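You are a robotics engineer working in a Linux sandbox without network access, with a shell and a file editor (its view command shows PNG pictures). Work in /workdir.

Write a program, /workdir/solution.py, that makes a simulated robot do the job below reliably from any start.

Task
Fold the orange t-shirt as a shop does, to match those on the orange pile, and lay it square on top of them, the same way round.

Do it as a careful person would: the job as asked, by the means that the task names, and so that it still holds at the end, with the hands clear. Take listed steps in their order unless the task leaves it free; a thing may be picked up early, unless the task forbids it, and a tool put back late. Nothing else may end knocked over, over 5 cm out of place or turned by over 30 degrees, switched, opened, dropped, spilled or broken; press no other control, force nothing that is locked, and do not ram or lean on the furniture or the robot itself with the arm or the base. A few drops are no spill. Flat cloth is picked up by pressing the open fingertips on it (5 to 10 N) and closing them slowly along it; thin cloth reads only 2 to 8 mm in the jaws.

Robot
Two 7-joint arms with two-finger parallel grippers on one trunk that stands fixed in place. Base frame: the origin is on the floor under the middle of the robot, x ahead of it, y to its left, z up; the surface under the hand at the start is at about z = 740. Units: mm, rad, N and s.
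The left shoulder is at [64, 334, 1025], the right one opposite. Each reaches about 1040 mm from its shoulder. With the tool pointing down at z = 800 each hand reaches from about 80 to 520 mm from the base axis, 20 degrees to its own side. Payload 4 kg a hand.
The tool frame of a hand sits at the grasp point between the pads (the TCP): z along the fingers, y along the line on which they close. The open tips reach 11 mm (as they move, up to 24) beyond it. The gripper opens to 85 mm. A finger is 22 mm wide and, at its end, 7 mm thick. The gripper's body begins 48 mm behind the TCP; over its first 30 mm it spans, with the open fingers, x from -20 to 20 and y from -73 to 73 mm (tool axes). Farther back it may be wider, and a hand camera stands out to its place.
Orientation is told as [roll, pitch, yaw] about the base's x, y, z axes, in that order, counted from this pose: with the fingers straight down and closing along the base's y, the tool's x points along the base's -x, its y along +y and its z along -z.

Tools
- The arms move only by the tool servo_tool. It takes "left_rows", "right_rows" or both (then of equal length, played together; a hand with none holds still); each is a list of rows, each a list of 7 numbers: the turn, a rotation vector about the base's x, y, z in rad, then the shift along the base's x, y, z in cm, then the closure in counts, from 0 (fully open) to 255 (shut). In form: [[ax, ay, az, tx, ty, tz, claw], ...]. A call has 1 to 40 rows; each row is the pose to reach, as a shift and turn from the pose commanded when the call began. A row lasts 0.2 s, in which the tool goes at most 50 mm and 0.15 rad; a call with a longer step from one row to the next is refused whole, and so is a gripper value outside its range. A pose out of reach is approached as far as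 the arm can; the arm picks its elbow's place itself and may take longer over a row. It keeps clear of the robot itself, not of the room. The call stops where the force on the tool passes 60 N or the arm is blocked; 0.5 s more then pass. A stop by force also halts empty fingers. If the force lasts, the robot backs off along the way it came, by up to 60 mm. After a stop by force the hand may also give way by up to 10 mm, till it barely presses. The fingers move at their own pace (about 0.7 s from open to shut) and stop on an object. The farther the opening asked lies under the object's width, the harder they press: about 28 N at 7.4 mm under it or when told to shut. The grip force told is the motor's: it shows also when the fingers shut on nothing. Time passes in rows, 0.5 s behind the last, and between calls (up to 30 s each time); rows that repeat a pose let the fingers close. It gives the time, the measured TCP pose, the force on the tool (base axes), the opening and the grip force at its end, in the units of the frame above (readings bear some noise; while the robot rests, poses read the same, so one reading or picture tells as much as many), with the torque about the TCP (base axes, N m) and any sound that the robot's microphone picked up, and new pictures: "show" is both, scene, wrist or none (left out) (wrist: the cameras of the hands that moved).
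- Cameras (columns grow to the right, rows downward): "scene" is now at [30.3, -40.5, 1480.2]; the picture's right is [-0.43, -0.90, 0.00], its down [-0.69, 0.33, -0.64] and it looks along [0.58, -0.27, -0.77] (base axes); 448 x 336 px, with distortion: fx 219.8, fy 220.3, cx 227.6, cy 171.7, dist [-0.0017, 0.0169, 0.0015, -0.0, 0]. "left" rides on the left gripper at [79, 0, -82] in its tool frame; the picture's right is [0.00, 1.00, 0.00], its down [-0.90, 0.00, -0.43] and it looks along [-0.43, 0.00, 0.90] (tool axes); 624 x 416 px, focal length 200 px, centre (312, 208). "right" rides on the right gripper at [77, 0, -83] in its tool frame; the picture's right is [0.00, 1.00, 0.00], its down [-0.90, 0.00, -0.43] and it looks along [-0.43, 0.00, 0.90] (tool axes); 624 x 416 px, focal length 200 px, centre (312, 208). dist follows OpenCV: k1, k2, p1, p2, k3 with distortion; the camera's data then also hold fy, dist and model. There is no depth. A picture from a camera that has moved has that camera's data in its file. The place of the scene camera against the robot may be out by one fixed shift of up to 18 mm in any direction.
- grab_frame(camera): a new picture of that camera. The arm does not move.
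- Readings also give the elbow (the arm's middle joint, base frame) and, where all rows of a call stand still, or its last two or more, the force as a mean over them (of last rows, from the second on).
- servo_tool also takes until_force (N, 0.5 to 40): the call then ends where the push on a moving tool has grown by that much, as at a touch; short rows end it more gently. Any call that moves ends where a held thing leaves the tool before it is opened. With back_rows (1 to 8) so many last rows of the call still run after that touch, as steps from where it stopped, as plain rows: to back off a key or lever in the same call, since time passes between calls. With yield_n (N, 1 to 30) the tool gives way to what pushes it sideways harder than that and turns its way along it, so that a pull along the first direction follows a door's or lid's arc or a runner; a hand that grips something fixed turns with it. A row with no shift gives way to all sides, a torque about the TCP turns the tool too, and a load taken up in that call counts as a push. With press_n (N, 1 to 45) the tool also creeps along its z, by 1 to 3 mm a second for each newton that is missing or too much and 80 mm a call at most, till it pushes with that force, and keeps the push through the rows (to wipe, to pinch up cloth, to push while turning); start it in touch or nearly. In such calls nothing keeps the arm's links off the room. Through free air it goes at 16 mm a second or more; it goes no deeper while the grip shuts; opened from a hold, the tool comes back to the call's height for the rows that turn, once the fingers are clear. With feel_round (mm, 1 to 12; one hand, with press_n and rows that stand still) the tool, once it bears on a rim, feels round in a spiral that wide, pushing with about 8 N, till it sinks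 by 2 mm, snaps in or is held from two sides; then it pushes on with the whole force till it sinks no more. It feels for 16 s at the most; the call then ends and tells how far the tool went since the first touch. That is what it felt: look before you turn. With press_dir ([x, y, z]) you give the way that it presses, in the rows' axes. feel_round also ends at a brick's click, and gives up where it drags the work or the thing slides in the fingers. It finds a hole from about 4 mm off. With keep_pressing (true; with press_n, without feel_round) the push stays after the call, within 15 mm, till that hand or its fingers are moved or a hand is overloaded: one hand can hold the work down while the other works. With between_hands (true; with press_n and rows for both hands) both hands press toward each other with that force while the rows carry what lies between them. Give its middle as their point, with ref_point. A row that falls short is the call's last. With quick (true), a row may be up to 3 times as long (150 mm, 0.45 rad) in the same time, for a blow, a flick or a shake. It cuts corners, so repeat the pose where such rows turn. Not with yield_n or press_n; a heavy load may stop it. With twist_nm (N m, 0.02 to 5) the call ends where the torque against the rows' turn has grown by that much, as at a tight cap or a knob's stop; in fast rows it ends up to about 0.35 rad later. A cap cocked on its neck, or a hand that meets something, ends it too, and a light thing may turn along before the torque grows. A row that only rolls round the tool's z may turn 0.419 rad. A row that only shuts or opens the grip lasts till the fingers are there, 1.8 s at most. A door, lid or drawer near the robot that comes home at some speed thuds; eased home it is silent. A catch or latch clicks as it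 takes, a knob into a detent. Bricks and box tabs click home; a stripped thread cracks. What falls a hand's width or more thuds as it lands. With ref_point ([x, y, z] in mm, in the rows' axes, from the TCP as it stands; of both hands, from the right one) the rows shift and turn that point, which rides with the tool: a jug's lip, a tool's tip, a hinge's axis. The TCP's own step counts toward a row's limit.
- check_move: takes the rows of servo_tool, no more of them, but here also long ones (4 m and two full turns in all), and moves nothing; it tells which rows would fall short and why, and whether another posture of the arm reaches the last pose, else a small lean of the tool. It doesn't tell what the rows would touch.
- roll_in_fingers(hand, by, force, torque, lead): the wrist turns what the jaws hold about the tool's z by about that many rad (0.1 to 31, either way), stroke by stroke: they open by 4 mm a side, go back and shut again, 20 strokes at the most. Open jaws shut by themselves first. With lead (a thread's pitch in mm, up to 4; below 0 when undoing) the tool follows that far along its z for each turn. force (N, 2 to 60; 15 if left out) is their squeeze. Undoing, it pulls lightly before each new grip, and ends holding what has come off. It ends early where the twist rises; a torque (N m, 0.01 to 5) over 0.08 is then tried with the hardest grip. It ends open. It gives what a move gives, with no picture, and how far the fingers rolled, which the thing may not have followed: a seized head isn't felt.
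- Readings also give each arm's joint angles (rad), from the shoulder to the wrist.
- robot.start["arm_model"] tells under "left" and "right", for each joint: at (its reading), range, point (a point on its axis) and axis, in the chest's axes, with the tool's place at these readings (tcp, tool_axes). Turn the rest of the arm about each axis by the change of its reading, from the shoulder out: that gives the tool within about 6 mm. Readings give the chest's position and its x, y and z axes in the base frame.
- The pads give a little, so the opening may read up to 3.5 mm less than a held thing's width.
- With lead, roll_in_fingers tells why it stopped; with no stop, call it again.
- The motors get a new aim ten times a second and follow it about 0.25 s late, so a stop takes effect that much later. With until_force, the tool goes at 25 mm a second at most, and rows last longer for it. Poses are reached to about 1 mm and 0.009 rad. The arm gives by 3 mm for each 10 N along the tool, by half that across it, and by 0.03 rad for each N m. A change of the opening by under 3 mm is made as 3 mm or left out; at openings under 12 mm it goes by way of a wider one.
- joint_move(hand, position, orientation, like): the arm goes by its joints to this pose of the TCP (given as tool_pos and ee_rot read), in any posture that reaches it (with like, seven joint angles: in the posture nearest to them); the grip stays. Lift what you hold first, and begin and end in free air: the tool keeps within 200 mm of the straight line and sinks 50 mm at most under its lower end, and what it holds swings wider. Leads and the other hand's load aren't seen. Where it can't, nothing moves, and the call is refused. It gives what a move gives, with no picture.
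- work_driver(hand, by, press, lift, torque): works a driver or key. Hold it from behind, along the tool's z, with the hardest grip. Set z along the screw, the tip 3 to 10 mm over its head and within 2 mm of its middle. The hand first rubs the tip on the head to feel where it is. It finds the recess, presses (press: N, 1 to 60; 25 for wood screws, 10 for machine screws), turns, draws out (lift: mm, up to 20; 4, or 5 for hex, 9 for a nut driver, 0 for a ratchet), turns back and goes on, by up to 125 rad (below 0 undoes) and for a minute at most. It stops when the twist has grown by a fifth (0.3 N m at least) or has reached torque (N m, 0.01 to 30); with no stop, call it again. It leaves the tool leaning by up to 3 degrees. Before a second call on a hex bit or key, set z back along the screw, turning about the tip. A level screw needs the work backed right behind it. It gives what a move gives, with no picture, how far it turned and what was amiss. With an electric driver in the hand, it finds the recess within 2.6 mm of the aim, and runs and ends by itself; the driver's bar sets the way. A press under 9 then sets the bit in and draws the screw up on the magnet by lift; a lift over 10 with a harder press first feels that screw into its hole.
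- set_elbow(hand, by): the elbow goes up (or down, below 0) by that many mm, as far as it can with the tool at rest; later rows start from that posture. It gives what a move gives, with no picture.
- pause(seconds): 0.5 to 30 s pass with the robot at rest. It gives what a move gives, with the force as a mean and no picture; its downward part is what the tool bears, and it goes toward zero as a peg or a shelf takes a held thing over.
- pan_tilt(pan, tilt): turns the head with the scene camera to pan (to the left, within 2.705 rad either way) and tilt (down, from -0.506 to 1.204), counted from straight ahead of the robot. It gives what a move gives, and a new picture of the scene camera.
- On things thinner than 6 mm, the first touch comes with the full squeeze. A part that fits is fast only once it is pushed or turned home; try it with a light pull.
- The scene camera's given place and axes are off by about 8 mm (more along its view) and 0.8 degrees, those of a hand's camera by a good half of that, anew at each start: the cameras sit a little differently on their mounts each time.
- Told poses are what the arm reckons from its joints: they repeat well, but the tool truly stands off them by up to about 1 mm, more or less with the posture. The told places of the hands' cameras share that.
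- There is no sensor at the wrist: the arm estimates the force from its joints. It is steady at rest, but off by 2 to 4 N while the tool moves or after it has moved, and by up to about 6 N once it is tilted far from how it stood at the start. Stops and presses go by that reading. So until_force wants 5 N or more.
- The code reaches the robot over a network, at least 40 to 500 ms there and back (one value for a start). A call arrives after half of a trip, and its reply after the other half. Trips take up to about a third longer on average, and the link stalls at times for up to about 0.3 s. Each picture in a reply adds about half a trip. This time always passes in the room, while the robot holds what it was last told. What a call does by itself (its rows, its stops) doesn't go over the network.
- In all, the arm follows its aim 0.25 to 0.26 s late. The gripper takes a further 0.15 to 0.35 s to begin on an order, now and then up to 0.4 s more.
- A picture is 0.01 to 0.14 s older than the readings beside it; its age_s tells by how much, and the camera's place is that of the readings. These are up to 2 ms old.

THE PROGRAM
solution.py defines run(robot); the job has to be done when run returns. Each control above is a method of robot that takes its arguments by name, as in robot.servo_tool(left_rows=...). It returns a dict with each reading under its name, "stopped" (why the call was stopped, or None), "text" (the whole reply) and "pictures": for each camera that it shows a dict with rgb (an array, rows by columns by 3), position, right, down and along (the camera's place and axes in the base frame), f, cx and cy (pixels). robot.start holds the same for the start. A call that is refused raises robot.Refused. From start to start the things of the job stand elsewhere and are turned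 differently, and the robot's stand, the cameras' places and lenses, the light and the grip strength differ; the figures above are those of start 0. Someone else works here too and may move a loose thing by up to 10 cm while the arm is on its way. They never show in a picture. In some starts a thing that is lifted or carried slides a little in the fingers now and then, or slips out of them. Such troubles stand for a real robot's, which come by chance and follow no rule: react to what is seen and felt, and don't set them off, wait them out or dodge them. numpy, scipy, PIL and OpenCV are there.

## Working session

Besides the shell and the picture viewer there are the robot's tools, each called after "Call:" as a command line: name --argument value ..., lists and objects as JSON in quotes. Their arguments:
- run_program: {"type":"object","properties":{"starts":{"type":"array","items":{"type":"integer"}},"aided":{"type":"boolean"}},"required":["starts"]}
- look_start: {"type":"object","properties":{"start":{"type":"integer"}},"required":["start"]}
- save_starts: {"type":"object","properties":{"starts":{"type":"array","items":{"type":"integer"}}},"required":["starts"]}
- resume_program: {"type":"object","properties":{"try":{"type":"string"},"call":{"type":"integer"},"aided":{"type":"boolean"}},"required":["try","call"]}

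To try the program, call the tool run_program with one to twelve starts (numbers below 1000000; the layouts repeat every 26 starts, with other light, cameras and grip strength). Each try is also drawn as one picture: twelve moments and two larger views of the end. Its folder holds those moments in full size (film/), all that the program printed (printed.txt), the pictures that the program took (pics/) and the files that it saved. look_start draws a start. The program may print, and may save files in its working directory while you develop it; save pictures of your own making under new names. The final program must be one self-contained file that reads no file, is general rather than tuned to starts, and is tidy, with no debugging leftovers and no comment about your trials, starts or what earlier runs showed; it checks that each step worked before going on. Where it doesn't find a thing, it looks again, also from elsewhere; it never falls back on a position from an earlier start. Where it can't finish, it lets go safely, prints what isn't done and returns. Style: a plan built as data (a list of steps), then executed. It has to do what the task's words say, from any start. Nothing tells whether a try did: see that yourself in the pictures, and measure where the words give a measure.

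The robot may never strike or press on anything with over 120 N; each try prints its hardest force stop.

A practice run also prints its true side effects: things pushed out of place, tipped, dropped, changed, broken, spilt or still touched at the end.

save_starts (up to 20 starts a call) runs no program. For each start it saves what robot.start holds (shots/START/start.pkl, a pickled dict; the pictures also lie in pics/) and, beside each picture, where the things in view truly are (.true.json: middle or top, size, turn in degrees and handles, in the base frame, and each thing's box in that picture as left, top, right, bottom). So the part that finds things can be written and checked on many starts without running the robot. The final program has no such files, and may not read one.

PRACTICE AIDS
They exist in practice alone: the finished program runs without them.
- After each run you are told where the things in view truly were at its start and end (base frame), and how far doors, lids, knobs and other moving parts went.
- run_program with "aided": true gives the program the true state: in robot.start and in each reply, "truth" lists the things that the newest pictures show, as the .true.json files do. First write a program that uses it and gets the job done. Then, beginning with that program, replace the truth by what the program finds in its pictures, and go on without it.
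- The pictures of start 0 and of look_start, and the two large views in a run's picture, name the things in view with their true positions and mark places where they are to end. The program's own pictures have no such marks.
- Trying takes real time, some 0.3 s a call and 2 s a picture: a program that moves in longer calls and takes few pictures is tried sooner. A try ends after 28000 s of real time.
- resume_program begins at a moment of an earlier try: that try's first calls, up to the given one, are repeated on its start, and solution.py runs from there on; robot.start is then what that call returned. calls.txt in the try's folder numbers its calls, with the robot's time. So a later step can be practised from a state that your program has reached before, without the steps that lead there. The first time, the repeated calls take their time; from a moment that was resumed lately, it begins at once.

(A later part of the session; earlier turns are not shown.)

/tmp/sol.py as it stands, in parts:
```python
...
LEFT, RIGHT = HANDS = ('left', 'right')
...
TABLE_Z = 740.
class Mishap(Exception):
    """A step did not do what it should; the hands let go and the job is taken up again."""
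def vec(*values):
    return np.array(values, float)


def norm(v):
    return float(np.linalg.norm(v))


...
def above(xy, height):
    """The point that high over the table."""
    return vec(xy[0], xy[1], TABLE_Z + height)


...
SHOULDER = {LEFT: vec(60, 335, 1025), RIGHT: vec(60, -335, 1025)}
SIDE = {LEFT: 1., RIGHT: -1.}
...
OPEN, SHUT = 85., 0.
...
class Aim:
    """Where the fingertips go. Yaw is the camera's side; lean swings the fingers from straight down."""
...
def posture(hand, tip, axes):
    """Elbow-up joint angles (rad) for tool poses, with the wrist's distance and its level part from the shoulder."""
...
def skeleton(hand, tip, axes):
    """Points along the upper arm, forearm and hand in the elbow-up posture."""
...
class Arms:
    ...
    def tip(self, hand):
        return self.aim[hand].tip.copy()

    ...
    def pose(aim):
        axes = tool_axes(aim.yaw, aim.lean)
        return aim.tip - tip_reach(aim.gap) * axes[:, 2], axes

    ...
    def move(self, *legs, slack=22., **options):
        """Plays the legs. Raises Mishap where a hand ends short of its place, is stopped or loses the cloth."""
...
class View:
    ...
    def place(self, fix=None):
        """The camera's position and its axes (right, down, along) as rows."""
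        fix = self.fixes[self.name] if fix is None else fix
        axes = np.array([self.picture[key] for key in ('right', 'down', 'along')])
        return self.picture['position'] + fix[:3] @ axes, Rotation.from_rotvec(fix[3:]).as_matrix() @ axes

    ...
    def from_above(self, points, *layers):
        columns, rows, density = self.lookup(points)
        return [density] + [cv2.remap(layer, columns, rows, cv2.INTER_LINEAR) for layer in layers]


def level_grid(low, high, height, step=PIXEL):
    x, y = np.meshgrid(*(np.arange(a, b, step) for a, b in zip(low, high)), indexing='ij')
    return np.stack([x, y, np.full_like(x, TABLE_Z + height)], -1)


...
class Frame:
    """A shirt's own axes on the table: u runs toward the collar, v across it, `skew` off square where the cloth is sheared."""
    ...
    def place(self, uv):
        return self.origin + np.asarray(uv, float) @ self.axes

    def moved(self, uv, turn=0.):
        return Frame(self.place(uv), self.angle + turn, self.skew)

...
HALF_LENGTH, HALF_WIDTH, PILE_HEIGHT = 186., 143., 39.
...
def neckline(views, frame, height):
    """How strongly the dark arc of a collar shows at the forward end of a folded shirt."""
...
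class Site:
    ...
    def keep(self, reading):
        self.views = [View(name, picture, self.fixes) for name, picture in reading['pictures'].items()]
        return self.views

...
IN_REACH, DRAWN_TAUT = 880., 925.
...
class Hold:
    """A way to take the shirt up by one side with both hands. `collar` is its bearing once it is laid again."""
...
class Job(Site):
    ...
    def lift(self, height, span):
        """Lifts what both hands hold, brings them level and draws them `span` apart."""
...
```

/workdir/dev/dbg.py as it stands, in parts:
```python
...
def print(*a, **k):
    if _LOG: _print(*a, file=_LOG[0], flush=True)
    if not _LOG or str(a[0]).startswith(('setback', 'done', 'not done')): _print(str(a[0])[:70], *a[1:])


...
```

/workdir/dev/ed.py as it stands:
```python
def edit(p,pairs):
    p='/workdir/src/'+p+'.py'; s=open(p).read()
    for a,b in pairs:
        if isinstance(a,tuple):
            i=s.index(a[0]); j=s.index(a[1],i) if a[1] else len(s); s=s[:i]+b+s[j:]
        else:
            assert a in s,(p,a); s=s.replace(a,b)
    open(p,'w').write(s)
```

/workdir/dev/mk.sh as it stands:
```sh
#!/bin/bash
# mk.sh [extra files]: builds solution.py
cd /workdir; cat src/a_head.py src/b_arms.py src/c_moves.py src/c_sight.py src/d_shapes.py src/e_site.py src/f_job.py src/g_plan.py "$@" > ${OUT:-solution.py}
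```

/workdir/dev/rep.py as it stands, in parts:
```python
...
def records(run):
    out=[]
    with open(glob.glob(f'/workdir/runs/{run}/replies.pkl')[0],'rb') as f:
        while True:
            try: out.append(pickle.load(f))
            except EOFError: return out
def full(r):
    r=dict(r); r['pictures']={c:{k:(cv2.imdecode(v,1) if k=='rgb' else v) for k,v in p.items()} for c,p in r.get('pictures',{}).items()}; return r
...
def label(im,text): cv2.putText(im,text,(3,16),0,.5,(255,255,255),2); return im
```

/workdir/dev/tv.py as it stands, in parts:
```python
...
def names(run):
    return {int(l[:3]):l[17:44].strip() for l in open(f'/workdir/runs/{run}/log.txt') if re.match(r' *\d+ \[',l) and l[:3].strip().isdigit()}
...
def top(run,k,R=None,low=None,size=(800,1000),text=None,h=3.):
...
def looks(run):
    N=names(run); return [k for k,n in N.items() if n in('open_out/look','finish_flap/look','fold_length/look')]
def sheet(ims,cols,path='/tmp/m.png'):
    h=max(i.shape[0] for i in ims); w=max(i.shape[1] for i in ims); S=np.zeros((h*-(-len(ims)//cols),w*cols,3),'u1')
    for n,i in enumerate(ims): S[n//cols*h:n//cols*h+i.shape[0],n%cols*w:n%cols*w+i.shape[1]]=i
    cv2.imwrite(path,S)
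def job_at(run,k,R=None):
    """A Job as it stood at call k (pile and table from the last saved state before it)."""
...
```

```bash
cd /workdir; cat > /tmp/n.py <<'EOF'
import sys; sys.path.insert(0,'/workdir/dev')
from tv import *
ims=[]
for run in ('036_start144','031_start116'):
    R=records(run); j=job_at(run,4,R); j.pile=m.Frame(np.array([416.,-761]),.5) if '144' in run else j.pile
    for v in j.views:
        uv=m.level_grid((-200,-160),(200,160),39.); g=np.dstack([j.pile.place(uv[...,:2]),uv[...,2]])
        _,rgb,c=v.from_above(g,v.rgb,v.cloth); ims.append(label(cv2.resize(rgb[::-1,::-1,::-1].astype('u1'),None,fx=2,fy=2),run[9:]+v.name))
sheet(ims,6,'/tmp/n.png')
EOF
OMP_NUM_THREADS=1 python /tmp/n.py & OMP_NUM_THREADS=1 python - <<'EOF'
import sys; sys.path.insert(0,'/workdir/dev')
from tv import *
ims=[]
for run,n in (('036_start134',10),('036_start136',2),('036_start141',5),('036_start147',1),('036_start138',1),('030_start110',1)):
    R=records(run); ims+=[cv2.resize(top(run,k,R,size=(800,1100)),None,fx=.85,fy=.85) for k in looks(run)[:n]]
sheet(ims,5)
EOF
wait; sed -n 18,56p runs/036_start136/log.txt | grep -v "\. fit" | cut -c1-200; sed -n 228,243p runs/036_start136/log.txt | cut -c1-220
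```

```text
  9 [  42| 31.8] slide_pile/settle          set_elbow l[541, 117, 838] F1 g85.1  
      SHORT left hand out of reach, approached as far as the arm can: row 1
 10 [  43| 32.5] push_pile/slide_pile        l[540, 117, 814] F1 g85.1  
 11 [  46| 35.4] push_pile/slide_pile        l[540, 117, 756] F2 g85.1  
 12 [  52| 38.5] push_pile/slide_pile        l[540, -110, 753] F2 g85.1  
 13 [  60| 42.6] look_at_pile/look           l[482, 158, 1151] F1 g85.1 r[482, -322, 1151] F1 g85.1  pic
      . find_pile True Fr(565,-269,0.4)
 14 [  64| 44.9] make_room/look              l[536, 538, 1151] F0 g85.1 r[536, -22, 1151] F1 g85.1  pic
== step 2 lay the shirt out face down after call 14
      . find_pile True Fr(562,-264,-0.1)
      . choose_hold None 
 15 [  67| 47.6] hang/pinch                  l[516, 444, 840] F1 g46.4  
 16 [  69| 48.8] pinch/settle               set_elbow l[516, 444, 840] F2 g46.4  
      SHORT left hand out of reach, approached as far as the arm can: row 1
 17 [ 122| 51.7] hang/pinch                  l[538, 438, 786] F2 g2.4  
 18 [ 168| 53.8] open_out/hang               l[530, 339, 980] F1 g2.4 r[505, -214, 1151] F1 g85.1  
 19 [ 193| 55.0] open_out/hang               l[518, 247, 1157] F1 g2.4 r[477, -393, 1151] F2 g85.1  
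 20 [ 246| 58.6] open_out/hang               l[479, 3, 1604] F3 g2.4 r[466, -450, 1150] F0 g85.1  
 21 [ 290| 62.0] open_out/hang               l[499, 450, 1137] F1 g2.4 r[427, -299, 1151] F1 g85.1  
 22 [ 309| 63.4] open_out/hang               l[502, 627, 965] F1 g2.4 r[408, -232, 1151] F1 g85.1  pic
 23 [ 330| 65.3] hang/pinch                  r[458, -33, 841] F1 g46.4  
 24 [ 382| 68.8] hang/pinch                  r[465, -11, 787] F1 g4.0  
      . hang 726 
 25 [ 432| 72.5] lay_away/lift               l[502, 704, 1375] F3 g2.4 r[503, -22, 1376] F2 g4.0  
 26 [ 501| 77.1] open_out/lay_away           l[868, 700, 868] F1 g2.4 r[868, -23, 869] F0 g4.0  pic
 27 [ 524| 78.8] _run_code/open_out          l[867, 701, 788] F2 g2.4 r[867, -23, 789] F1 g4.0  
 28 [ 561| 82.9] open_out/look               l[536, 539, 1149] F1 g85.1 r[537, -23, 1151] F2 g85.1  pic
      . find_pile True Fr(566,-266,-0.6)
      . shows_print False 
      . fullness 0.652 
      . choose_hold Hold(collar -90.0 merit 8 last=False span 555 ['l[911, 695]', 'r[565, 332]']) 
 29 [ 565| 86.1] open_out/pinch              l[892, 718, 817] F1 g50.4 r[542, 323, 845] F2 g46.1  
 30 [ 566| 88.0] pinch/settle               set_elbow r[541, 323, 842] F2 g46.1  
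 31 [ 568| 89.0] open_out/pinch              l[899, 724, 861] F3 g50.4 r[541, 323, 843] F2 g46.1  
setback: the left hand fell short of its place
113 [2246|305.6] stack/settle               set_elbow l[655, 73, 870] F3 g6.1  
      SHORT left hand out of reach, approached as far as the arm can: row 1
114 [2257|306.4] _run_code/stack             l[654, 70, 870] F5 g6.1 r[424, -38, 886] F7 g6.4  
      SHORT left hand out of reach, approached as far as the arm can: row 1 (row 1: joint 1 at its end (1 is at the shoulder); short by 44.0 mm and 0.052 rad)
115 [2267|307.3] stack/settle               set_elbow l[654, 70, 870] F5 g6.1  
      SHORT left hand out of reach, approached as far as the arm can: row 1
116 [2277|308.1] _run_code/stack             l[652, 68, 870] F8 g6.1 r[426, -57, 888] F9 g6.4  
      SHORT left hand out of reach, approached as far as the arm can: row 1 (row 1: joint 1 at its end (1 is at the shoulder); short by 43.0 mm and 0.052 rad)
117 [2286|308.9] stack/settle               set_elbow l[652, 68, 870] F8 g6.1  
      SHORT left hand out of reach, approached as far as the arm can: row 1
118 [2295|309.7] _run_code/stack             l[651, 65, 870] F10 g6.4 r[426, -70, 888] F11 g6.7  
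      SHORT left hand out of reach, approached as far as the arm can: row 1 (row 1: joint 1 at its end (1 is at the shoulder); short by 43.0 mm and 0.052 rad)
setback: the left hand fell short of its place
119 [2327|311.4] _run_code/let_go            l[590, 352, 837] F4 g5.1 r[536, 70, 840] F2 g1.3 STOP stopped in row 5 (right hand): the force on the tool passed its limit at 60 N (the reading 
120 [2345|313.1] _run_code/let_go            l[591, 342, 837] F1 g40.0 r[537, 69, 839] F2 g40.0  
121 [2358|315.7] let_go/look                 l[537, 532, 1151] F1 g85.1 r[538, -20, 1151] F1 g85.1  pic
```

View /tmp/n.png

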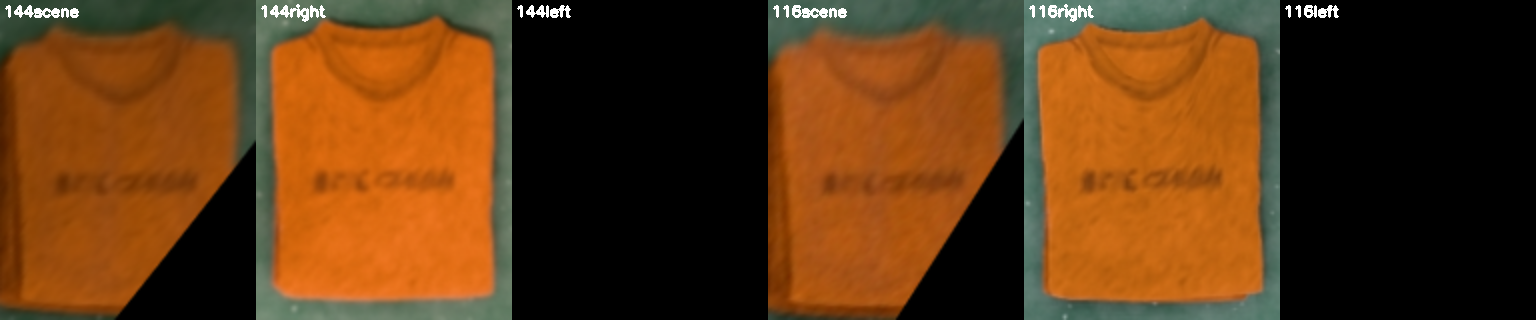

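View /tmp/m.png

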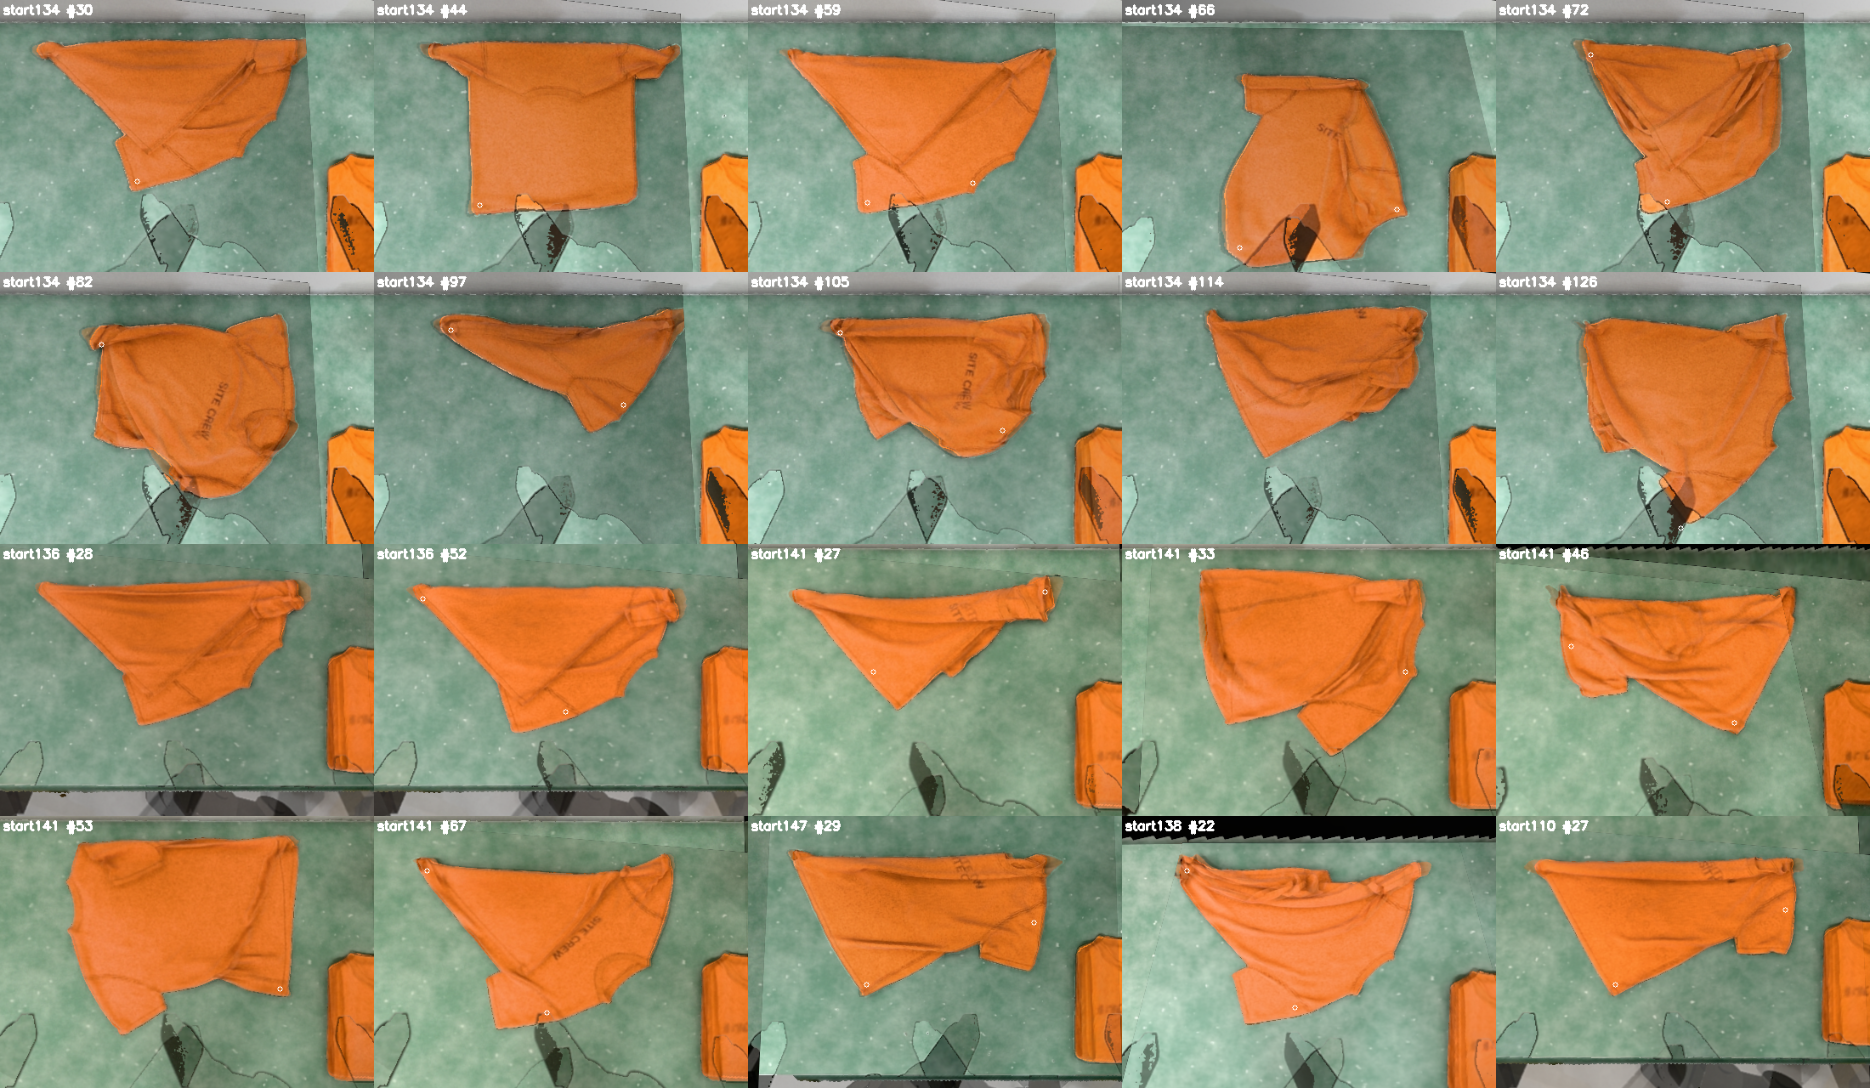

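```bash
cd /workdir; python - <<'EOF'
import re,glob,math
out=[]
for f in sorted(glob.glob('runs/03[0146]_*/log.txt')):
    L=open(f).read().split('\n')
    for i,l in enumerate(L):
        mm=re.search(r"choose_hold Hold.*'l\[(-?\d+), (-?\d+)\]'",l)
        if mm:
            x,y=map(int,mm.groups()); r=math.hypot(x-64,y-334)
            if r>880:
                nxt=[]
                for q in L[i+1:i+14]:
                    if 'lay_away' in q or 'choose_hold' in q: break
                    nxt.append(q)
                out.append((round(r),x,y,f[5:8]+'_'+f[14:-8],'X' if any('setback' in q for q in nxt) else '',sum('/pinch' in q for q in nxt)))
out.sort(); print(' | '.join('%d (%d,%d) %s %s n%d'%o for o in out))
EOF
OMP_NUM_THREADS=1 python - <<'EOF'
import sys; sys.path.insert(0,'/workdir/dev')
from rep import *
import numpy as np
for run,ks in (('036_start136',list(range(27,32))+list(range(100,116))),):
    N={int(l[:3]):l[17:44].strip() for l in open(f'/workdir/runs/{run}/log.txt') if l[:3].strip().isdigit() and '[' in l[:6]}
    for k,n,kw,r in records(run):
        if k in ks and 'refused' not in r: print(k,N.get(k,'')[-18:],n[:6],np.round(r['left_tool_pos']).astype(int),np.round(r['left_joint angles'],1),np.round(r['left_elbow']).astype(int),np.round(r['left_ee_rot'],2))
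EOF
sed -n 1,254p src/b_arms.py
```

```text
880 (885,652) 030_110  n2 | 881 (878,671) 036_136  n6 | 883 (894,634) 034_123  n2 | 886 (902,621) 034_123  n2 | 886 (936,492) 034_29  n2 | 890 (895,652) 034_115  n4 | 897 (878,711) 036_134  n2 | 899 (943,524) 030_107  n2 | 901 (909,647) 034_115  n5 | 902 (898,677) 034_110  n2 | 903 (947,525) 036_133  n2 | 905 (902,677) 036_141  n2 | 907 (888,712) 036_134  n2 | 911 (889,721) 034_110  n2 | 915 (905,694) 036_136  n2 | 918 (972,468) 034_29  n2 | 919 (910,694) 036_136 X n2 | 920 (906,704) 036_134  n2 | 921 (911,695) 036_136 X n2 | 922 (911,697) 036_136  n4 | 922 (912,697) 036_136 X n2 | 927 (896,742) 031_121  n2 | 928 (892,752) 034_121  n6 | 929 (892,756) 034_121 X n2 | 932 (893,760) 036_134  n2 | 934 (895,760) 036_134  n2 | 940 (886,790) 030_108  n4 | 945 (905,766) 034_121  n3
27 _run_code/open_out servo_ [867 701 788] [-0.4  1.3  0.4  0.7 -0.9  0.6  1. ] [ 433  488 1138] [-0.17  0.7   3.08]
28 open_out/look servo_ [ 536  539 1149] [-0.1  0.2  0.7  1.4 -0.4  1.2  0.7] [ 162  342 1433] [-0.    0.42 -3.14]
29 open_out/pinch servo_ [892 718 817] [-0.6  1.4  0.2  0.5 -1.2  0.8  1.4] [ 405  562 1094] [0.03 0.96 3.07]
30 pinch/settle set_el [895 721 839] [-0.6  1.4  0.2  0.5 -1.2  0.8  1.4] [ 403  561 1104] [0.   0.98 3.05]
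31 open_out/pinch servo_ [899 724 861] [-0.6  1.4  0.2  0.5 -1.2  0.8  1.4] [ 401  560 1114] [-0.03  1.    3.02]
100 slide_pile/settle set_el [610  47 812] [ 0.3  0.9 -0.1  1.2 -0.1  0.9  1.2] [ 377  230 1283] [0.   0.18 1.59]
101 ry_pile/slide_pile servo_ [610  47 755] [ 0.3  1.  -0.1  1.3 -0.1  0.8  1.2] [ 397  225 1254] [0.   0.18 1.59]
102 ry_pile/slide_pile servo_ [470   4 752] [ 0.8  0.8  0.2  1.7 -0.3  0.5  0.3] [ 278  117 1315] [-0.    0.13  2.44]
103 ry_pile/slide_pile servo_ [393 -87 753] [ 1.5  0.9  0.7  1.7 -0.6  0.5 -0.5] [ 105   -5 1276] [ 0.    0.28 -3.14]
104 look_at_pile/look servo_ [ 464  286 1149] [ 1.7 -0.3  1.2  1.6  0.4  1.3 -0.5] [  79  431 1433] [ 0.    0.35 -3.14]
105 stack/pinch servo_ [656 133 839] [ 3.  -1.   2.2  1.5  1.1  1.  -1.1] [ 399  360 1272] [ 0.    0.28 -3.13]
106 pinch/settle set_el [657 132 839] [ 3.1 -0.9  2.4  1.5  1.   0.9 -1. ] [ 390  343 1286] [ 0.    0.28 -3.13]
107 stack/pinch servo_ [655 162 788] [ 3.  -1.   2.3  1.5  1.1  0.8 -1.1] [ 409  372 1256] [ 0.    0.28 -3.13]
108 _run_code/stack servo_ [656  75 868] [ 3.1 -1.3  1.7  1.1  1.4  1.6 -1.1] [ 460  349 1154] [ 0.    0.14 -3.13]
109 stack/settle set_el [656  75 869] [ 3.1 -1.3  1.7  1.1  1.4  1.5 -1.1] [ 459  349 1158] [ 0.    0.14 -3.13]
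110 _run_code/stack servo_ [656  75 869] [ 3.1 -1.3  1.7  1.1  1.4  1.5 -1.1] [ 460  350 1155] [ 0.01  0.14 -3.12]
111 stack/settle set_el [656  75 869] [ 3.1 -1.3  1.7  1.1  1.4  1.5 -1.1] [ 460  350 1156] [ 0.01  0.14 -3.12]
112 _run_code/stack servo_ [654  72 869] [ 3.1 -1.3  1.6  1.1  1.4  1.6 -1.1] [ 462  350 1147] [ 0.01  0.14 -3.12]
113 stack/settle set_el [655  73 870] [ 3.1 -1.3  1.6  1.1  1.4  1.6 -1.1] [ 461  350 1151] [ 0.01  0.14 -3.12]
114 _run_code/stack servo_ [654  70 870] [ 3.1 -1.3  1.6  1.1  1.4  1.6 -1.1] [ 461  347 1151] [ 0.01  0.13 -3.12]
115 stack/settle set_el [654  70 870] [ 3.1 -1.3  1.6  1.1  1.4  1.6 -1.1] [ 461  348 1151] [ 0.01  0.13 -3.12]
# ---------------------------------------------------------------- arms

SHOULDER = {LEFT: vec(60, 335, 1025), RIGHT: vec(60, -335, 1025)}
SIDE = {LEFT: 1., RIGHT: -1.}
OTHER = {LEFT: RIGHT, RIGHT: LEFT}
UPPER_ARM, FOREARM, WRIST_TO_TCP = 420., 315., 309.
FINGERS_DOWN = np.diag([-1., 1., -1.])
ROW_SECONDS = 0.2
OPEN, SHUT = 85., 0.
LEANS = np.array([(a, b) for a in range(-120, 121, 8) for b in range(-120, 121, 8) if math.hypot(a, b) <= 120], float)


@dataclass
class Aim:
    """Where the fingertips go. Yaw is the camera's side; lean swings the fingers from straight down."""
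    tip: np.ndarray = None
    yaw: float = None
    lean: np.ndarray = None
    firm: bool = False
    gap: float = None


def tip_reach(gap):
    """How far the fingertips stand beyond the TCP at that opening."""
    return min(24., math.sqrt(57.15 ** 2 - (gap / 2 - 4.9) ** 2) - 32.)


def tool_axes(yaw, lean):
    lean = np.radians(np.asarray(lean, float))
    swing = Rotation.from_rotvec(np.stack([lean[..., 1], -lean[..., 0], 0 * lean[..., 0]], -1))
    return swing.as_matrix() @ Rotation.from_euler('z', yaw + 180, degrees=True).as_matrix() @ FINGERS_DOWN


def heading(hand, point):
    return bearing(np.asarray(point)[:2] - SHOULDER[hand][:2])


def nearest_yaw(hand, point, closing):
    """Of the two yaws that close the fingers along a line, the one with the camera away from the shoulder."""
    ahead = heading(hand, point)
    return ahead + wrap(bearing(closing) + 90 - ahead, 180)


def posture(hand, tip, axes):
    """Elbow-up joint angles (rad) for tool poses, with the wrist's distance and its level part from the shoulder."""
    wrist = tip - (WRIST_TO_TCP + 24) * axes[..., 2] - SHOULDER[hand]
    level = np.maximum(np.hypot(wrist[..., 0], wrist[..., 1]), 1e-6)
    span = np.linalg.norm(wrist, axis=-1)
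    d = np.clip(span, 150, UPPER_ARM + FOREARM - 1)
    shoulder = np.arctan2(level, wrist[..., 2]) - np.arccos((UPPER_ARM ** 2 + d * d - FOREARM ** 2) / (2 * UPPER_ARM * d))
    elbow = np.arccos((d * d - UPPER_ARM ** 2 - FOREARM ** 2) / (2 * UPPER_ARM * FOREARM))
    turn = np.arctan2(wrist[..., 1], wrist[..., 0])
    forearm = Rotation.from_euler('ZY', np.stack([turn, shoulder + elbow], -1)).as_matrix()
    m = np.swapaxes(forearm, -1, -2) @ axes
    roll = np.arctan2(m[..., 1, 2], m[..., 0, 2])
    bend = np.arccos(np.clip(m[..., 2, 2], -1, 1))
    spin = np.arctan2(-m[..., 2, 1], m[..., 2, 0])
    s = SIDE[hand]
    return np.stack([-s * turn, shoulder, 0 * turn, elbow, s * roll, bend, s * spin], -1), span, level


def strain(hand, tip, axes):
    """Zero for a pose that the arm takes with ease; about one where it nears a limit or the table, or swings out."""
    joints, span, level = posture(hand, tip, axes)
    joints = np.degrees(joints)
    body = tip[2] - 75 * axes[..., 2, 2] - 65 * np.abs(axes[..., 2, 1]) - 22 * np.abs(axes[..., 2, 0])
    camera = tip[2] - 105 * axes[..., 2, 2] + 85 * axes[..., 2, 0] - 30 - 35 * np.abs(axes[..., 2, 1])
    outward = SIDE[hand] * (tip[1] - (WRIST_TO_TCP + 24) * axes[..., 1, 2]) - max(SIDE[hand] * tip[1], SHOULDER[LEFT][1])
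    over = [(outward - 75) / 50, (span - 700) / 22, (300 - span) / 35, (190 - level) / 70, (joints[..., 5] - 103) / 9,
            (28 - joints[..., 5]) / 14, (np.abs(joints[..., 4]) - 85) / 35, (np.abs(joints[..., 6]) - 140) / 22,
            (TABLE_Z + 14 - np.minimum(body, camera)) / 8]
    return sum(np.maximum(o, 0) ** 2 for o in over)


def skeleton(hand, tip, axes):
    """Points along the upper arm, forearm and hand in the elbow-up posture."""
    joints = posture(hand, tip, axes)[0]
    turn, tilt = -SIDE[hand] * joints[..., 0], joints[..., 1]
    elbow = SHOULDER[hand] + UPPER_ARM * np.stack([np.sin(tilt) * np.cos(turn), np.sin(tilt) * np.sin(turn), np.cos(tilt)], -1)
    wrist = tip - (WRIST_TO_TCP + 24) * axes[..., 2]
    links = [(SHOULDER[hand], elbow), (elbow, wrist), (wrist, tip - 60 * axes[..., 2])]
    return np.stack([a + share * (b - a) for a, b in links for share in (.25, .5, .75, 1.)], -2)


def crowding(points, others):
    """Zero while two arms' skeletons keep well apart; about one where the robot would soon refuse to go on."""
    apart = np.linalg.norm(points[..., :, None, :] - others[..., None, :, :], axis=-1).min((-1, -2))
    return np.maximum((190 - apart) / 35, 0) ** 2


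def least_strain(hand, tip):
    return float(strain(hand, tip, tool_axes(heading(hand, tip), LEANS)).min())


def choose_leans(hand, aims, others):
    """Leans along a path that keep the arm at ease and off the other one, near the wished ones and smooth.

    Returns the aims with those leans and the worst discomfort on the way."""
    options, pains, back = [np.array([aims[0].lean])], [None], []
    total = np.zeros(1)
    for last, aim, other in zip(aims, aims[1:], others[1:]):
        leans = np.array([aim.lean]) if aim.firm else np.vstack([aim.lean, LEANS])
        axes = tool_axes(aim.yaw, leans)
        pain, unwished = strain(hand, aim.tip, axes), np.sum((leans - aim.lean) ** 2, 1) / 40 ** 2
        keep = np.argsort(40 * pain + unwished)[:200]
        leans, pain = leans[keep], pain[keep]
        pain += crowding(skeleton(hand, aim.tip, axes[keep]), skeleton(OTHER[hand], other.tip, tool_axes(other.yaw, other.lean)))
        change = np.sum((leans[:, None] - options[-1]) ** 2, -1) / (3 * (norm(aim.tip - last.tip) + 30))
        back.append(np.argmin(change + total, 1))
        total = 40 * pain + unwished[keep] + np.min(change + total, 1)
        options.append(leans)
        pains.append(pain)
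    pick, chosen, worst = int(np.argmin(total)), [], 0.
    for k in range(len(aims) - 1, 0, -1):
        chosen.append(replace(aims[k], lean=options[k][pick]))
        worst = max(worst, pains[k][pick])
        pick = back[k - 1][pick]
    return [aims[0]] + chosen[::-1], worst


def blend(a, b, share):
    return Aim(a.tip + share * (b.tip - a.tip), a.yaw + share * (b.yaw - a.yaw), a.lean + share * (b.lean - a.lean),
               a.firm and b.firm if share < 1 else b.firm, a.gap + share * (b.gap - a.gap))


def complete(hand, last, aim):
    """Fills in what an Aim leaves open."""
    gap = last.gap if aim.gap is None else aim.gap
    if aim.tip is None:
        return replace(last, gap=gap)
    ahead = heading(hand, aim.tip)
    return Aim(np.array(aim.tip, float), last.yaw if aim.yaw is None else ahead + wrap(aim.yaw - ahead),
               np.zeros(2) if aim.lean is None else np.array(aim.lean, float), aim.firm, gap)


def route(start, legs):
    """Waypoints for each hand that moves, where each leg ends among them, and the worst discomfort.

    A leg maps hands to an Aim or a list of them, and may give a speed (mm/s) and a least number of rows."""
    hands = [hand for hand in HANDS if any(hand in leg for leg in legs)]
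    wished, ends = {hand: [start[hand]] for hand in hands}, []
    for leg in legs:
        lists = {h: leg[h] if isinstance(leg[h], list) else [leg[h]] for h in hands if h in leg}
        for k in range(max([len(aims) for aims in lists.values()], default=1)):
            lasts = {h: wished[h][-1] for h in hands}
            goals = {h: complete(h, lasts[h], lists[h][k] if h in lists else Aim()) for h in hands}
            parts = max(1, math.ceil(max(norm(goals[h].tip - lasts[h].tip) for h in hands) / 100))
            for h in hands:
                wished[h] += [blend(lasts[h], goals[h], (i + 1) / parts) for i in range(parts)]
        ends.append(len(wished[hands[0]]) - 1)
    plans = []
    for order in itertools.permutations(hands):
        paths, worst = {h: wished.get(h, [start[h]] * (ends[-1] + 1)) for h in HANDS}, {}
        for hand in order + order[:-1]:
            paths[hand], worst[hand] = choose_leans(hand, wished[hand], paths[OTHER[hand]])
        unwished = np.mean([np.sum((aim.lean - wish.lean) ** 2) for h in hands for aim, wish in zip(paths[h], wished[h])])
        plans.append((max(worst.values()), unwished / 40 ** 2, {hand: paths[hand] for hand in hands}))
    worst, _, paths = min(plans, key=lambda plan: 4 * plan[0] + plan[1])
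    return paths, ends, worst


class Arms:
    """Turns fingertip paths into servo rows and keeps track of what was commanded."""

    def __init__(self, robot):
        self.robot = robot
        self.reading = robot.start
        self.holding = set()
        self.wall = -math.inf
        self.aim = {}
        for hand in HANDS:
            self.adopt(hand, OPEN if self.gap(hand) > 80 else self.gap(hand))

    def gap(self, hand):
        return self.reading[hand + '_finger_gap']

    def tip(self, hand):
        return self.aim[hand].tip.copy()

    def adopt(self, hand, gap):
        """Takes the measured pose as the commanded one."""
        axes = Rotation.from_euler('xyz', self.reading[hand + '_ee_rot']).as_matrix() @ FINGERS_DOWN
        tip = np.array(self.reading[hand + '_tool_pos']) + tip_reach(gap) * axes[:, 2]
        lean = unit(axes[:2, 2]) * math.degrees(math.acos(np.clip(-axes[2, 2], -1, 1)))
        yaw = bearing((tool_axes(0, lean).T @ axes)[:2, 0] * vec(1, -1))
        ahead = heading(hand, tip)
        self.aim[hand] = Aim(tip, ahead + wrap(yaw - ahead), lean, True, gap)

    @staticmethod
    def pose(aim):
        axes = tool_axes(aim.yaw, aim.lean)
        return aim.tip - tip_reach(aim.gap) * axes[:, 2], axes

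    def miss(self, hand):
        position, axes = self.pose(self.aim[hand])
        reached = Rotation.from_euler('xyz', self.reading[hand + '_ee_rot']).as_matrix() @ FINGERS_DOWN
        return norm(position - self.reading[hand + '_tool_pos']) + 100 * Rotation.from_matrix(axes @ reached.T).magnitude()

    def swing_to(self, hand, aim):
        """Goes to a pose in free air by the joints, ending with the elbow up."""
        position, axes = self.pose(aim)
        self.reading = self.robot.joint_move(
            hand=hand, position=position.tolist(),
            orientation=Rotation.from_matrix(axes @ FINGERS_DOWN).as_euler('xyz').tolist(),
            like=posture(hand, aim.tip, axes)[0].tolist())
        self.adopt(hand, self.aim[hand].gap)

    def settle(self):
        """Brings back an arm that has drifted from its elbow-up posture toward its limits, the other arm or the wall."""
        for hand, aim in self.aim.items():
            axes = self.pose(aim)[1]
            off = np.abs(posture(hand, aim.tip, axes)[0] - self.reading[hand + '_joint angles'])
            elbow, upright = self.reading[hand + '_elbow'], skeleton(hand, aim.tip, axes)[3]
            sunk = upright[2] - elbow[2]
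            if max(off[0], off[4]) > 1.7 and hand not in self.holding and aim.tip[2] > TABLE_Z + 150:
                self.swing_to(hand, aim)
            elif sunk > 15 or elbow[1] < min(self.wall + 190, upright[1] - 25):
                self.reading = self.robot.set_elbow(hand=hand, by=float(max(sunk, 0) + 15))

    def plan(self, legs):
        """The aims of the rows, one for each 0.2 s."""
        paths, ends, _ = route(self.aim, legs)
        hands = list(paths)
        rows = {hand: [] for hand in hands}
        for leg, first, last in zip(legs, [0] + ends, ends):
            speed = leg.get('speed', 420.)
            clock = np.cumsum([0.] + [max(self.seconds(paths[h][i], paths[h][i + 1], speed) for h in hands)
                                      for i in range(first, last)])
            count = max(leg.get('rows', 1), math.ceil(clock[-1] / ROW_SECONDS - 0.01))
            for place in np.interp(np.linspace(0, clock[-1], count + 1)[1:], clock, np.arange(first, last + 1)):
                i = min(int(place), last - 1)
                for hand in hands:
                    row = blend(paths[hand][i], paths[hand][i + 1], place - i)
                    rows[hand].append(row if leg.get('ramp') else replace(row, gap=paths[hand][last].gap))
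        return rows

    def seconds(self, a, b, speed):
        (p, r), (q, s) = self.pose(a), self.pose(replace(b, gap=a.gap))
        turn = max(Rotation.from_matrix(s @ r.T).magnitude(), math.radians(abs(b.yaw - a.yaw)))
        return max(norm(b.tip - a.tip) / speed, norm(q - p) / 600, turn / 1.1, 1e-4)

    def cramped(self, y):
        """Whether the right arm works near the wall with its hand at that y."""
        return max(y, SHOULDER[RIGHT][1]) < self.wall + 360

    def safe_rows(self, rows):
        """How many rows one call may play before the right elbow, which swings out as the wrist moves, could near the wall."""
        if not any(self.cramped(aim.tip[1]) for aim in rows.get(RIGHT, [])):
            return 40
        wrists = np.array([skeleton(RIGHT, aim.tip, self.pose(aim)[1])[7] for aim in [self.aim[RIGHT]] + rows[RIGHT][:40]])
        travel = np.cumsum(np.linalg.norm(np.diff(wrists, axis=0), axis=1))
        room = self.reading['right_elbow'][1] - self.wall - 110
        return int(np.searchsorted(travel, max(.8 * room, 130.))) or 1
```

```bash
cd /workdir; cat > /tmp/o.py <<'EOF'
import sys; sys.path.insert(0,'/workdir/dev')
from tv import *
from scipy.spatial.transform import Rotation
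for run in sys.argv[1:]:
    N=names(run); out=[]
    for k,n,kw,r in records(run):
        if 'refused' in r or k==0 or k<4: continue
        for h in m.HANDS:
            ax=Rotation.from_euler('xyz',r[h+'_ee_rot']).as_matrix()@m.FINGERS_DOWN; tip=np.array(r[h+'_tool_pos'])+24*ax[:,2]
            q=np.array(r[h+'_joint angles']); off=np.abs(m.posture(h,tip,ax)[0]-q)
            if n=='joint_move' and kw['hand']==h: out.append(f'{k}{h[0]}J')
            elif off[0]>1.15 and h+'_rows' in kw: out.append(f"{k}{h[0]}:{off[0]:.1f}/{q[1]:.1f}{'^' if tip[2]>1100 else ''}")
    print(run[:3],run[9:],' '.join(out[:22]))
EOF
(OMP_NUM_THREADS=1 python /tmp/o.py $(cd runs; ls -d 036_*) > /tmp/a.txt & OMP_NUM_THREADS=1 python /tmp/o.py $(cd runs; ls -d 031_*) > /tmp/b.txt; wait); cat /tmp/a.txt /tmp/b.txt | cut -c1-260
```

```text
036 133 
036 134 
036 136 104l:1.5/-0.3^ 105l:2.6/-1.0 107l:2.6/-1.0 108l:2.6/-1.3 110l:2.6/-1.3 112l:2.6/-1.3 114l:2.6/-1.3 116l:2.6/-1.3 118l:2.6/-1.3 119l:2.5/-1.3 120l:2.4/-1.3 121l:2.5/-0.9^ 122lJ
036 137 48l:2.0/-0.6^ 48r:1.9/-0.7^ 49lJ 50rJ 66r:1.2/-0.0^
036 138 53r:1.3/-0.5^ 66l:1.2/-0.1^
036 140 48r:2.4/-0.7^ 49rJ
036 141 107l:1.6/-0.3^ 107r:1.2/-0.1^ 128l:1.4/-0.4^
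036 144 47r:2.6/-0.9^ 48rJ 59r:1.6/-0.1^ 60r:1.6/-0.1^ 61r:2.2/-0.4^ 62rJ
036 147 
036 150 51r:2.8/-1.0^ 52rJ
036 152 49r:2.6/-0.7^ 50rJ
036 155 
031 116 49r:2.7/-0.8^ 50rJ
031 117 47r:2.1/-0.7^ 48rJ
031 118 
031 119 59r:2.7/-0.8^ 60rJ 80r:1.2/-0.1^ 81r:1.2/-0.1^
031 120 60l:1.8/-0.2^ 60r:1.6/-0.4^ 61lJ
031 121 
031 123 48l:1.9/-0.3^ 48r:1.5/-0.5^ 49lJ
031 124 53l:1.8/-0.1^ 53r:2.8/-1.0^ 54lJ 55rJ
031 125 46l:2.1/-0.4^ 46r:1.4/-0.2^ 47lJ 48r:2.7/-0.8 50r:2.9/-0.8 51r:2.8/-0.9 52r:2.8/-0.8 53r:2.0/0.2^ 54rJ
031 126 58r:2.6/-0.9^ 59rJ
031 127 47r:2.5/-0.8^ 48rJ
031 129 135r:1.2/-0.4^
```

```bash
cd /workdir; cat > /tmp/e4.py <<'EOF'
import sys; sys.path.insert(0,'/workdir/dev')
from ed import edit
edit('d_shapes',[("""            profile = ndimage.gaussian_filter1d(shade.mean(1), 1.5)
""","""            shade = np.where(ndimage.minimum_filter(cloth, 5) > .5, shade, np.median(shade))
            profile = ndimage.gaussian_filter1d(shade.mean(1), 1.5)
""")])
edit('b_arms',[
("    def settle(self):\n","""    def winding(self, hand):
        \"\"\"How far (rad) the shoulder or the forearm has turned away from the elbow-up posture.\"\"\"
        aim = self.aim[hand]
        off = np.abs(posture(hand, aim.tip, self.pose(aim)[1])[0] - self.reading[hand + '_joint angles'])
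        return max(off[0], off[4] - .4)

    def settle(self):
"""),
("""            axes = self.pose(aim)[1]
            off = np.abs(posture(hand, aim.tip, axes)[0] - self.reading[hand + '_joint angles'])
            elbow, upright = self.reading[hand + '_elbow'], skeleton(hand, aim.tip, axes)[3]
""","""            elbow, upright = self.reading[hand + '_elbow'], skeleton(hand, aim.tip, self.pose(aim)[1])[3]
"""),
("if max(off[0], off[4]) > 1.7 and hand not","if self.winding(hand) > 1.3 and hand not"),
])
edit('c_moves',[("""        arms.settle()
        if any(norm(""","""        arms.settle()
        if max(arms.winding(hand) for hand in missing) > 2.2:
            raise Mishap('an arm has wound itself up')
        if any(norm(""")])
edit('e_site',[(("            if arms.holding and max(arms.tip(hand)[2]","        except (Mishap, self.robot.Refused):"),
"""            held = {hand: arms.tip(hand) for hand in arms.holding}
            if any(tip[2] > TABLE_Z + 110 for tip in held.values()):
                centre = np.mean(list(held.values()), 0)
                arms.move({hand: Aim(above((560, self.middle) + .8 * (held[hand] - centre)[:2], 60)) if hand in held
                           else Aim(above((560, self.middle + SIDE[hand] * 460), 380), gap=OPEN) for hand in HANDS}, slack=300.)
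""")])
edit('f_job',[
("IN_REACH, DRAWN_TAUT = 880., 925.\n","LAID_LOOSE, DRAWN_TAUT = 880., 925.\nPINCH_REACH = 900.\n"),
("""        \"\"\"Both hands level, `span` apart across the table.\"\"\"
        y = min(self.middle + 30 + max(span - 620, 0) / 2, self.high[1] - 115 - span / 2)
        return {hand: Aim(above((x, y + SIDE[hand] * span / 2), height), 0., vec(30, 0)) for hand in HANDS}
""","""        \"\"\"Both hands level, `span` apart across the table: clear of the pile, but not needlessly far to the left.\"\"\"
        left = min(self.middle + 30 + max(span - 310, span / 2), self.high[1] - 115,
                   max(620., self.pile.origin[1] + HALF_WIDTH + 25 + max(span, 700.)))
        return {hand: Aim(above((x, y), height), 0., vec(30, 0)) for hand, y in zip(HANDS, (left, left - span))}
"""),
("def lay_away(self, span, top, reach):","def lay_away(self, span, taut):"),
("""so that no sleeve gets under it.\"\"\"
        self.lift(top, span)
        shift = max(self.low[0] - 330, 0.)
        far = min(reach + shift, self.high[0] - 55)
""","""so that no sleeve gets under it.
        Unless it is to be drawn `taut`, the left corner ends where it can be pinched again.\"\"\"
        top, shift = 730 if taut else 620, max(self.low[0] - 330, 0.)
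        self.lift(top, span)
        aside = self.arms.tip(LEFT)[1] - SHOULDER[LEFT][1]
        far = DRAWN_TAUT + shift if taut else min(LAID_LOOSE + shift, 20 + math.sqrt(PINCH_REACH ** 2 - aside ** 2))
        far = min(far, self.high[0] - 55)
"""),
("far - IN_REACH - shift","far - LAID_LOOSE - shift"),
("self.lay_away(length, 620, IN_REACH)","self.lay_away(length, taut=False)"),
("self.lay_away(hold.span, 730, DRAWN_TAUT)","self.lay_away(hold.span, taut=True)"),
])
EOF
python /tmp/e4.py; OUT=/tmp/sol.py dev/mk.sh; (OMP_NUM_THREADS=1 timeout 300 python dev/mock.py 4 6 17 3 | grep -v MOCK | tail -12) & OMP_NUM_THREADS=1 python - <<'EOF'
import sys; sys.path.insert(0,'/workdir/dev')
from tv import *
for run in ('036_start144','031_start116','036_start150','030_start112'):
    R=records(run); k=min(int(re.findall(r'(\d+)\.pkl',p)[0]) for p in glob.glob(f'/workdir/runs/{run}/state_*.pkl') if not p.endswith('_0.pkl'))
    kk=max(x[0] for x in R if x[0]<=k and x[3].get('pictures')); j=job_at(run,k,R); j.keep(full([x for x in R if x[0]==kk][0][3]))
    print(run,round(j.pile.angle),[round(m.neckline(j.views,j.pile.moved((0,0),t),39.),3) for t in (0,180)])
R=records('036_start147'); N=names('036_start147')
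ims=[top('036_start147',k,R,size=(800,1100)) for k,n in N.items() if n.endswith('look') and k>25 and any(x[0]==k and x[3].get('pictures') for x in R)]
sheet([cv2.resize(i,None,fx=.85,fy=.85) for i in ims],5)
EOF
wait
```

```text
036_start144 181 [0.014, 0.137]
031_start116 -1 [0.133, 0.021]
036_start150 1 [0.094, 0.002]
030_start112 1 [0.067, 0.007]
== layout 4 (417, 88)
done
   sim 312 s, cpu 14 s, elbows 10 calls 118 [None, '-90.0 -5', '-90.0 -14']
== layout 6 (566, -63)
done
   sim 290 s, cpu 14 s, elbows 7 calls 104 [None, '-90.0 -6', '-90.0 -14']
== layout 17 (516, -13)
done
   sim 312 s, cpu 14 s, elbows 10 calls 119 [None, '-90.0 -6', '-90.0 -14']
== layout 3 (616, -613)
done
   sim 257 s, cpu 13 s, elbows 5 calls 80 [None, '-90.0 -6', '-90.0 -14']
```

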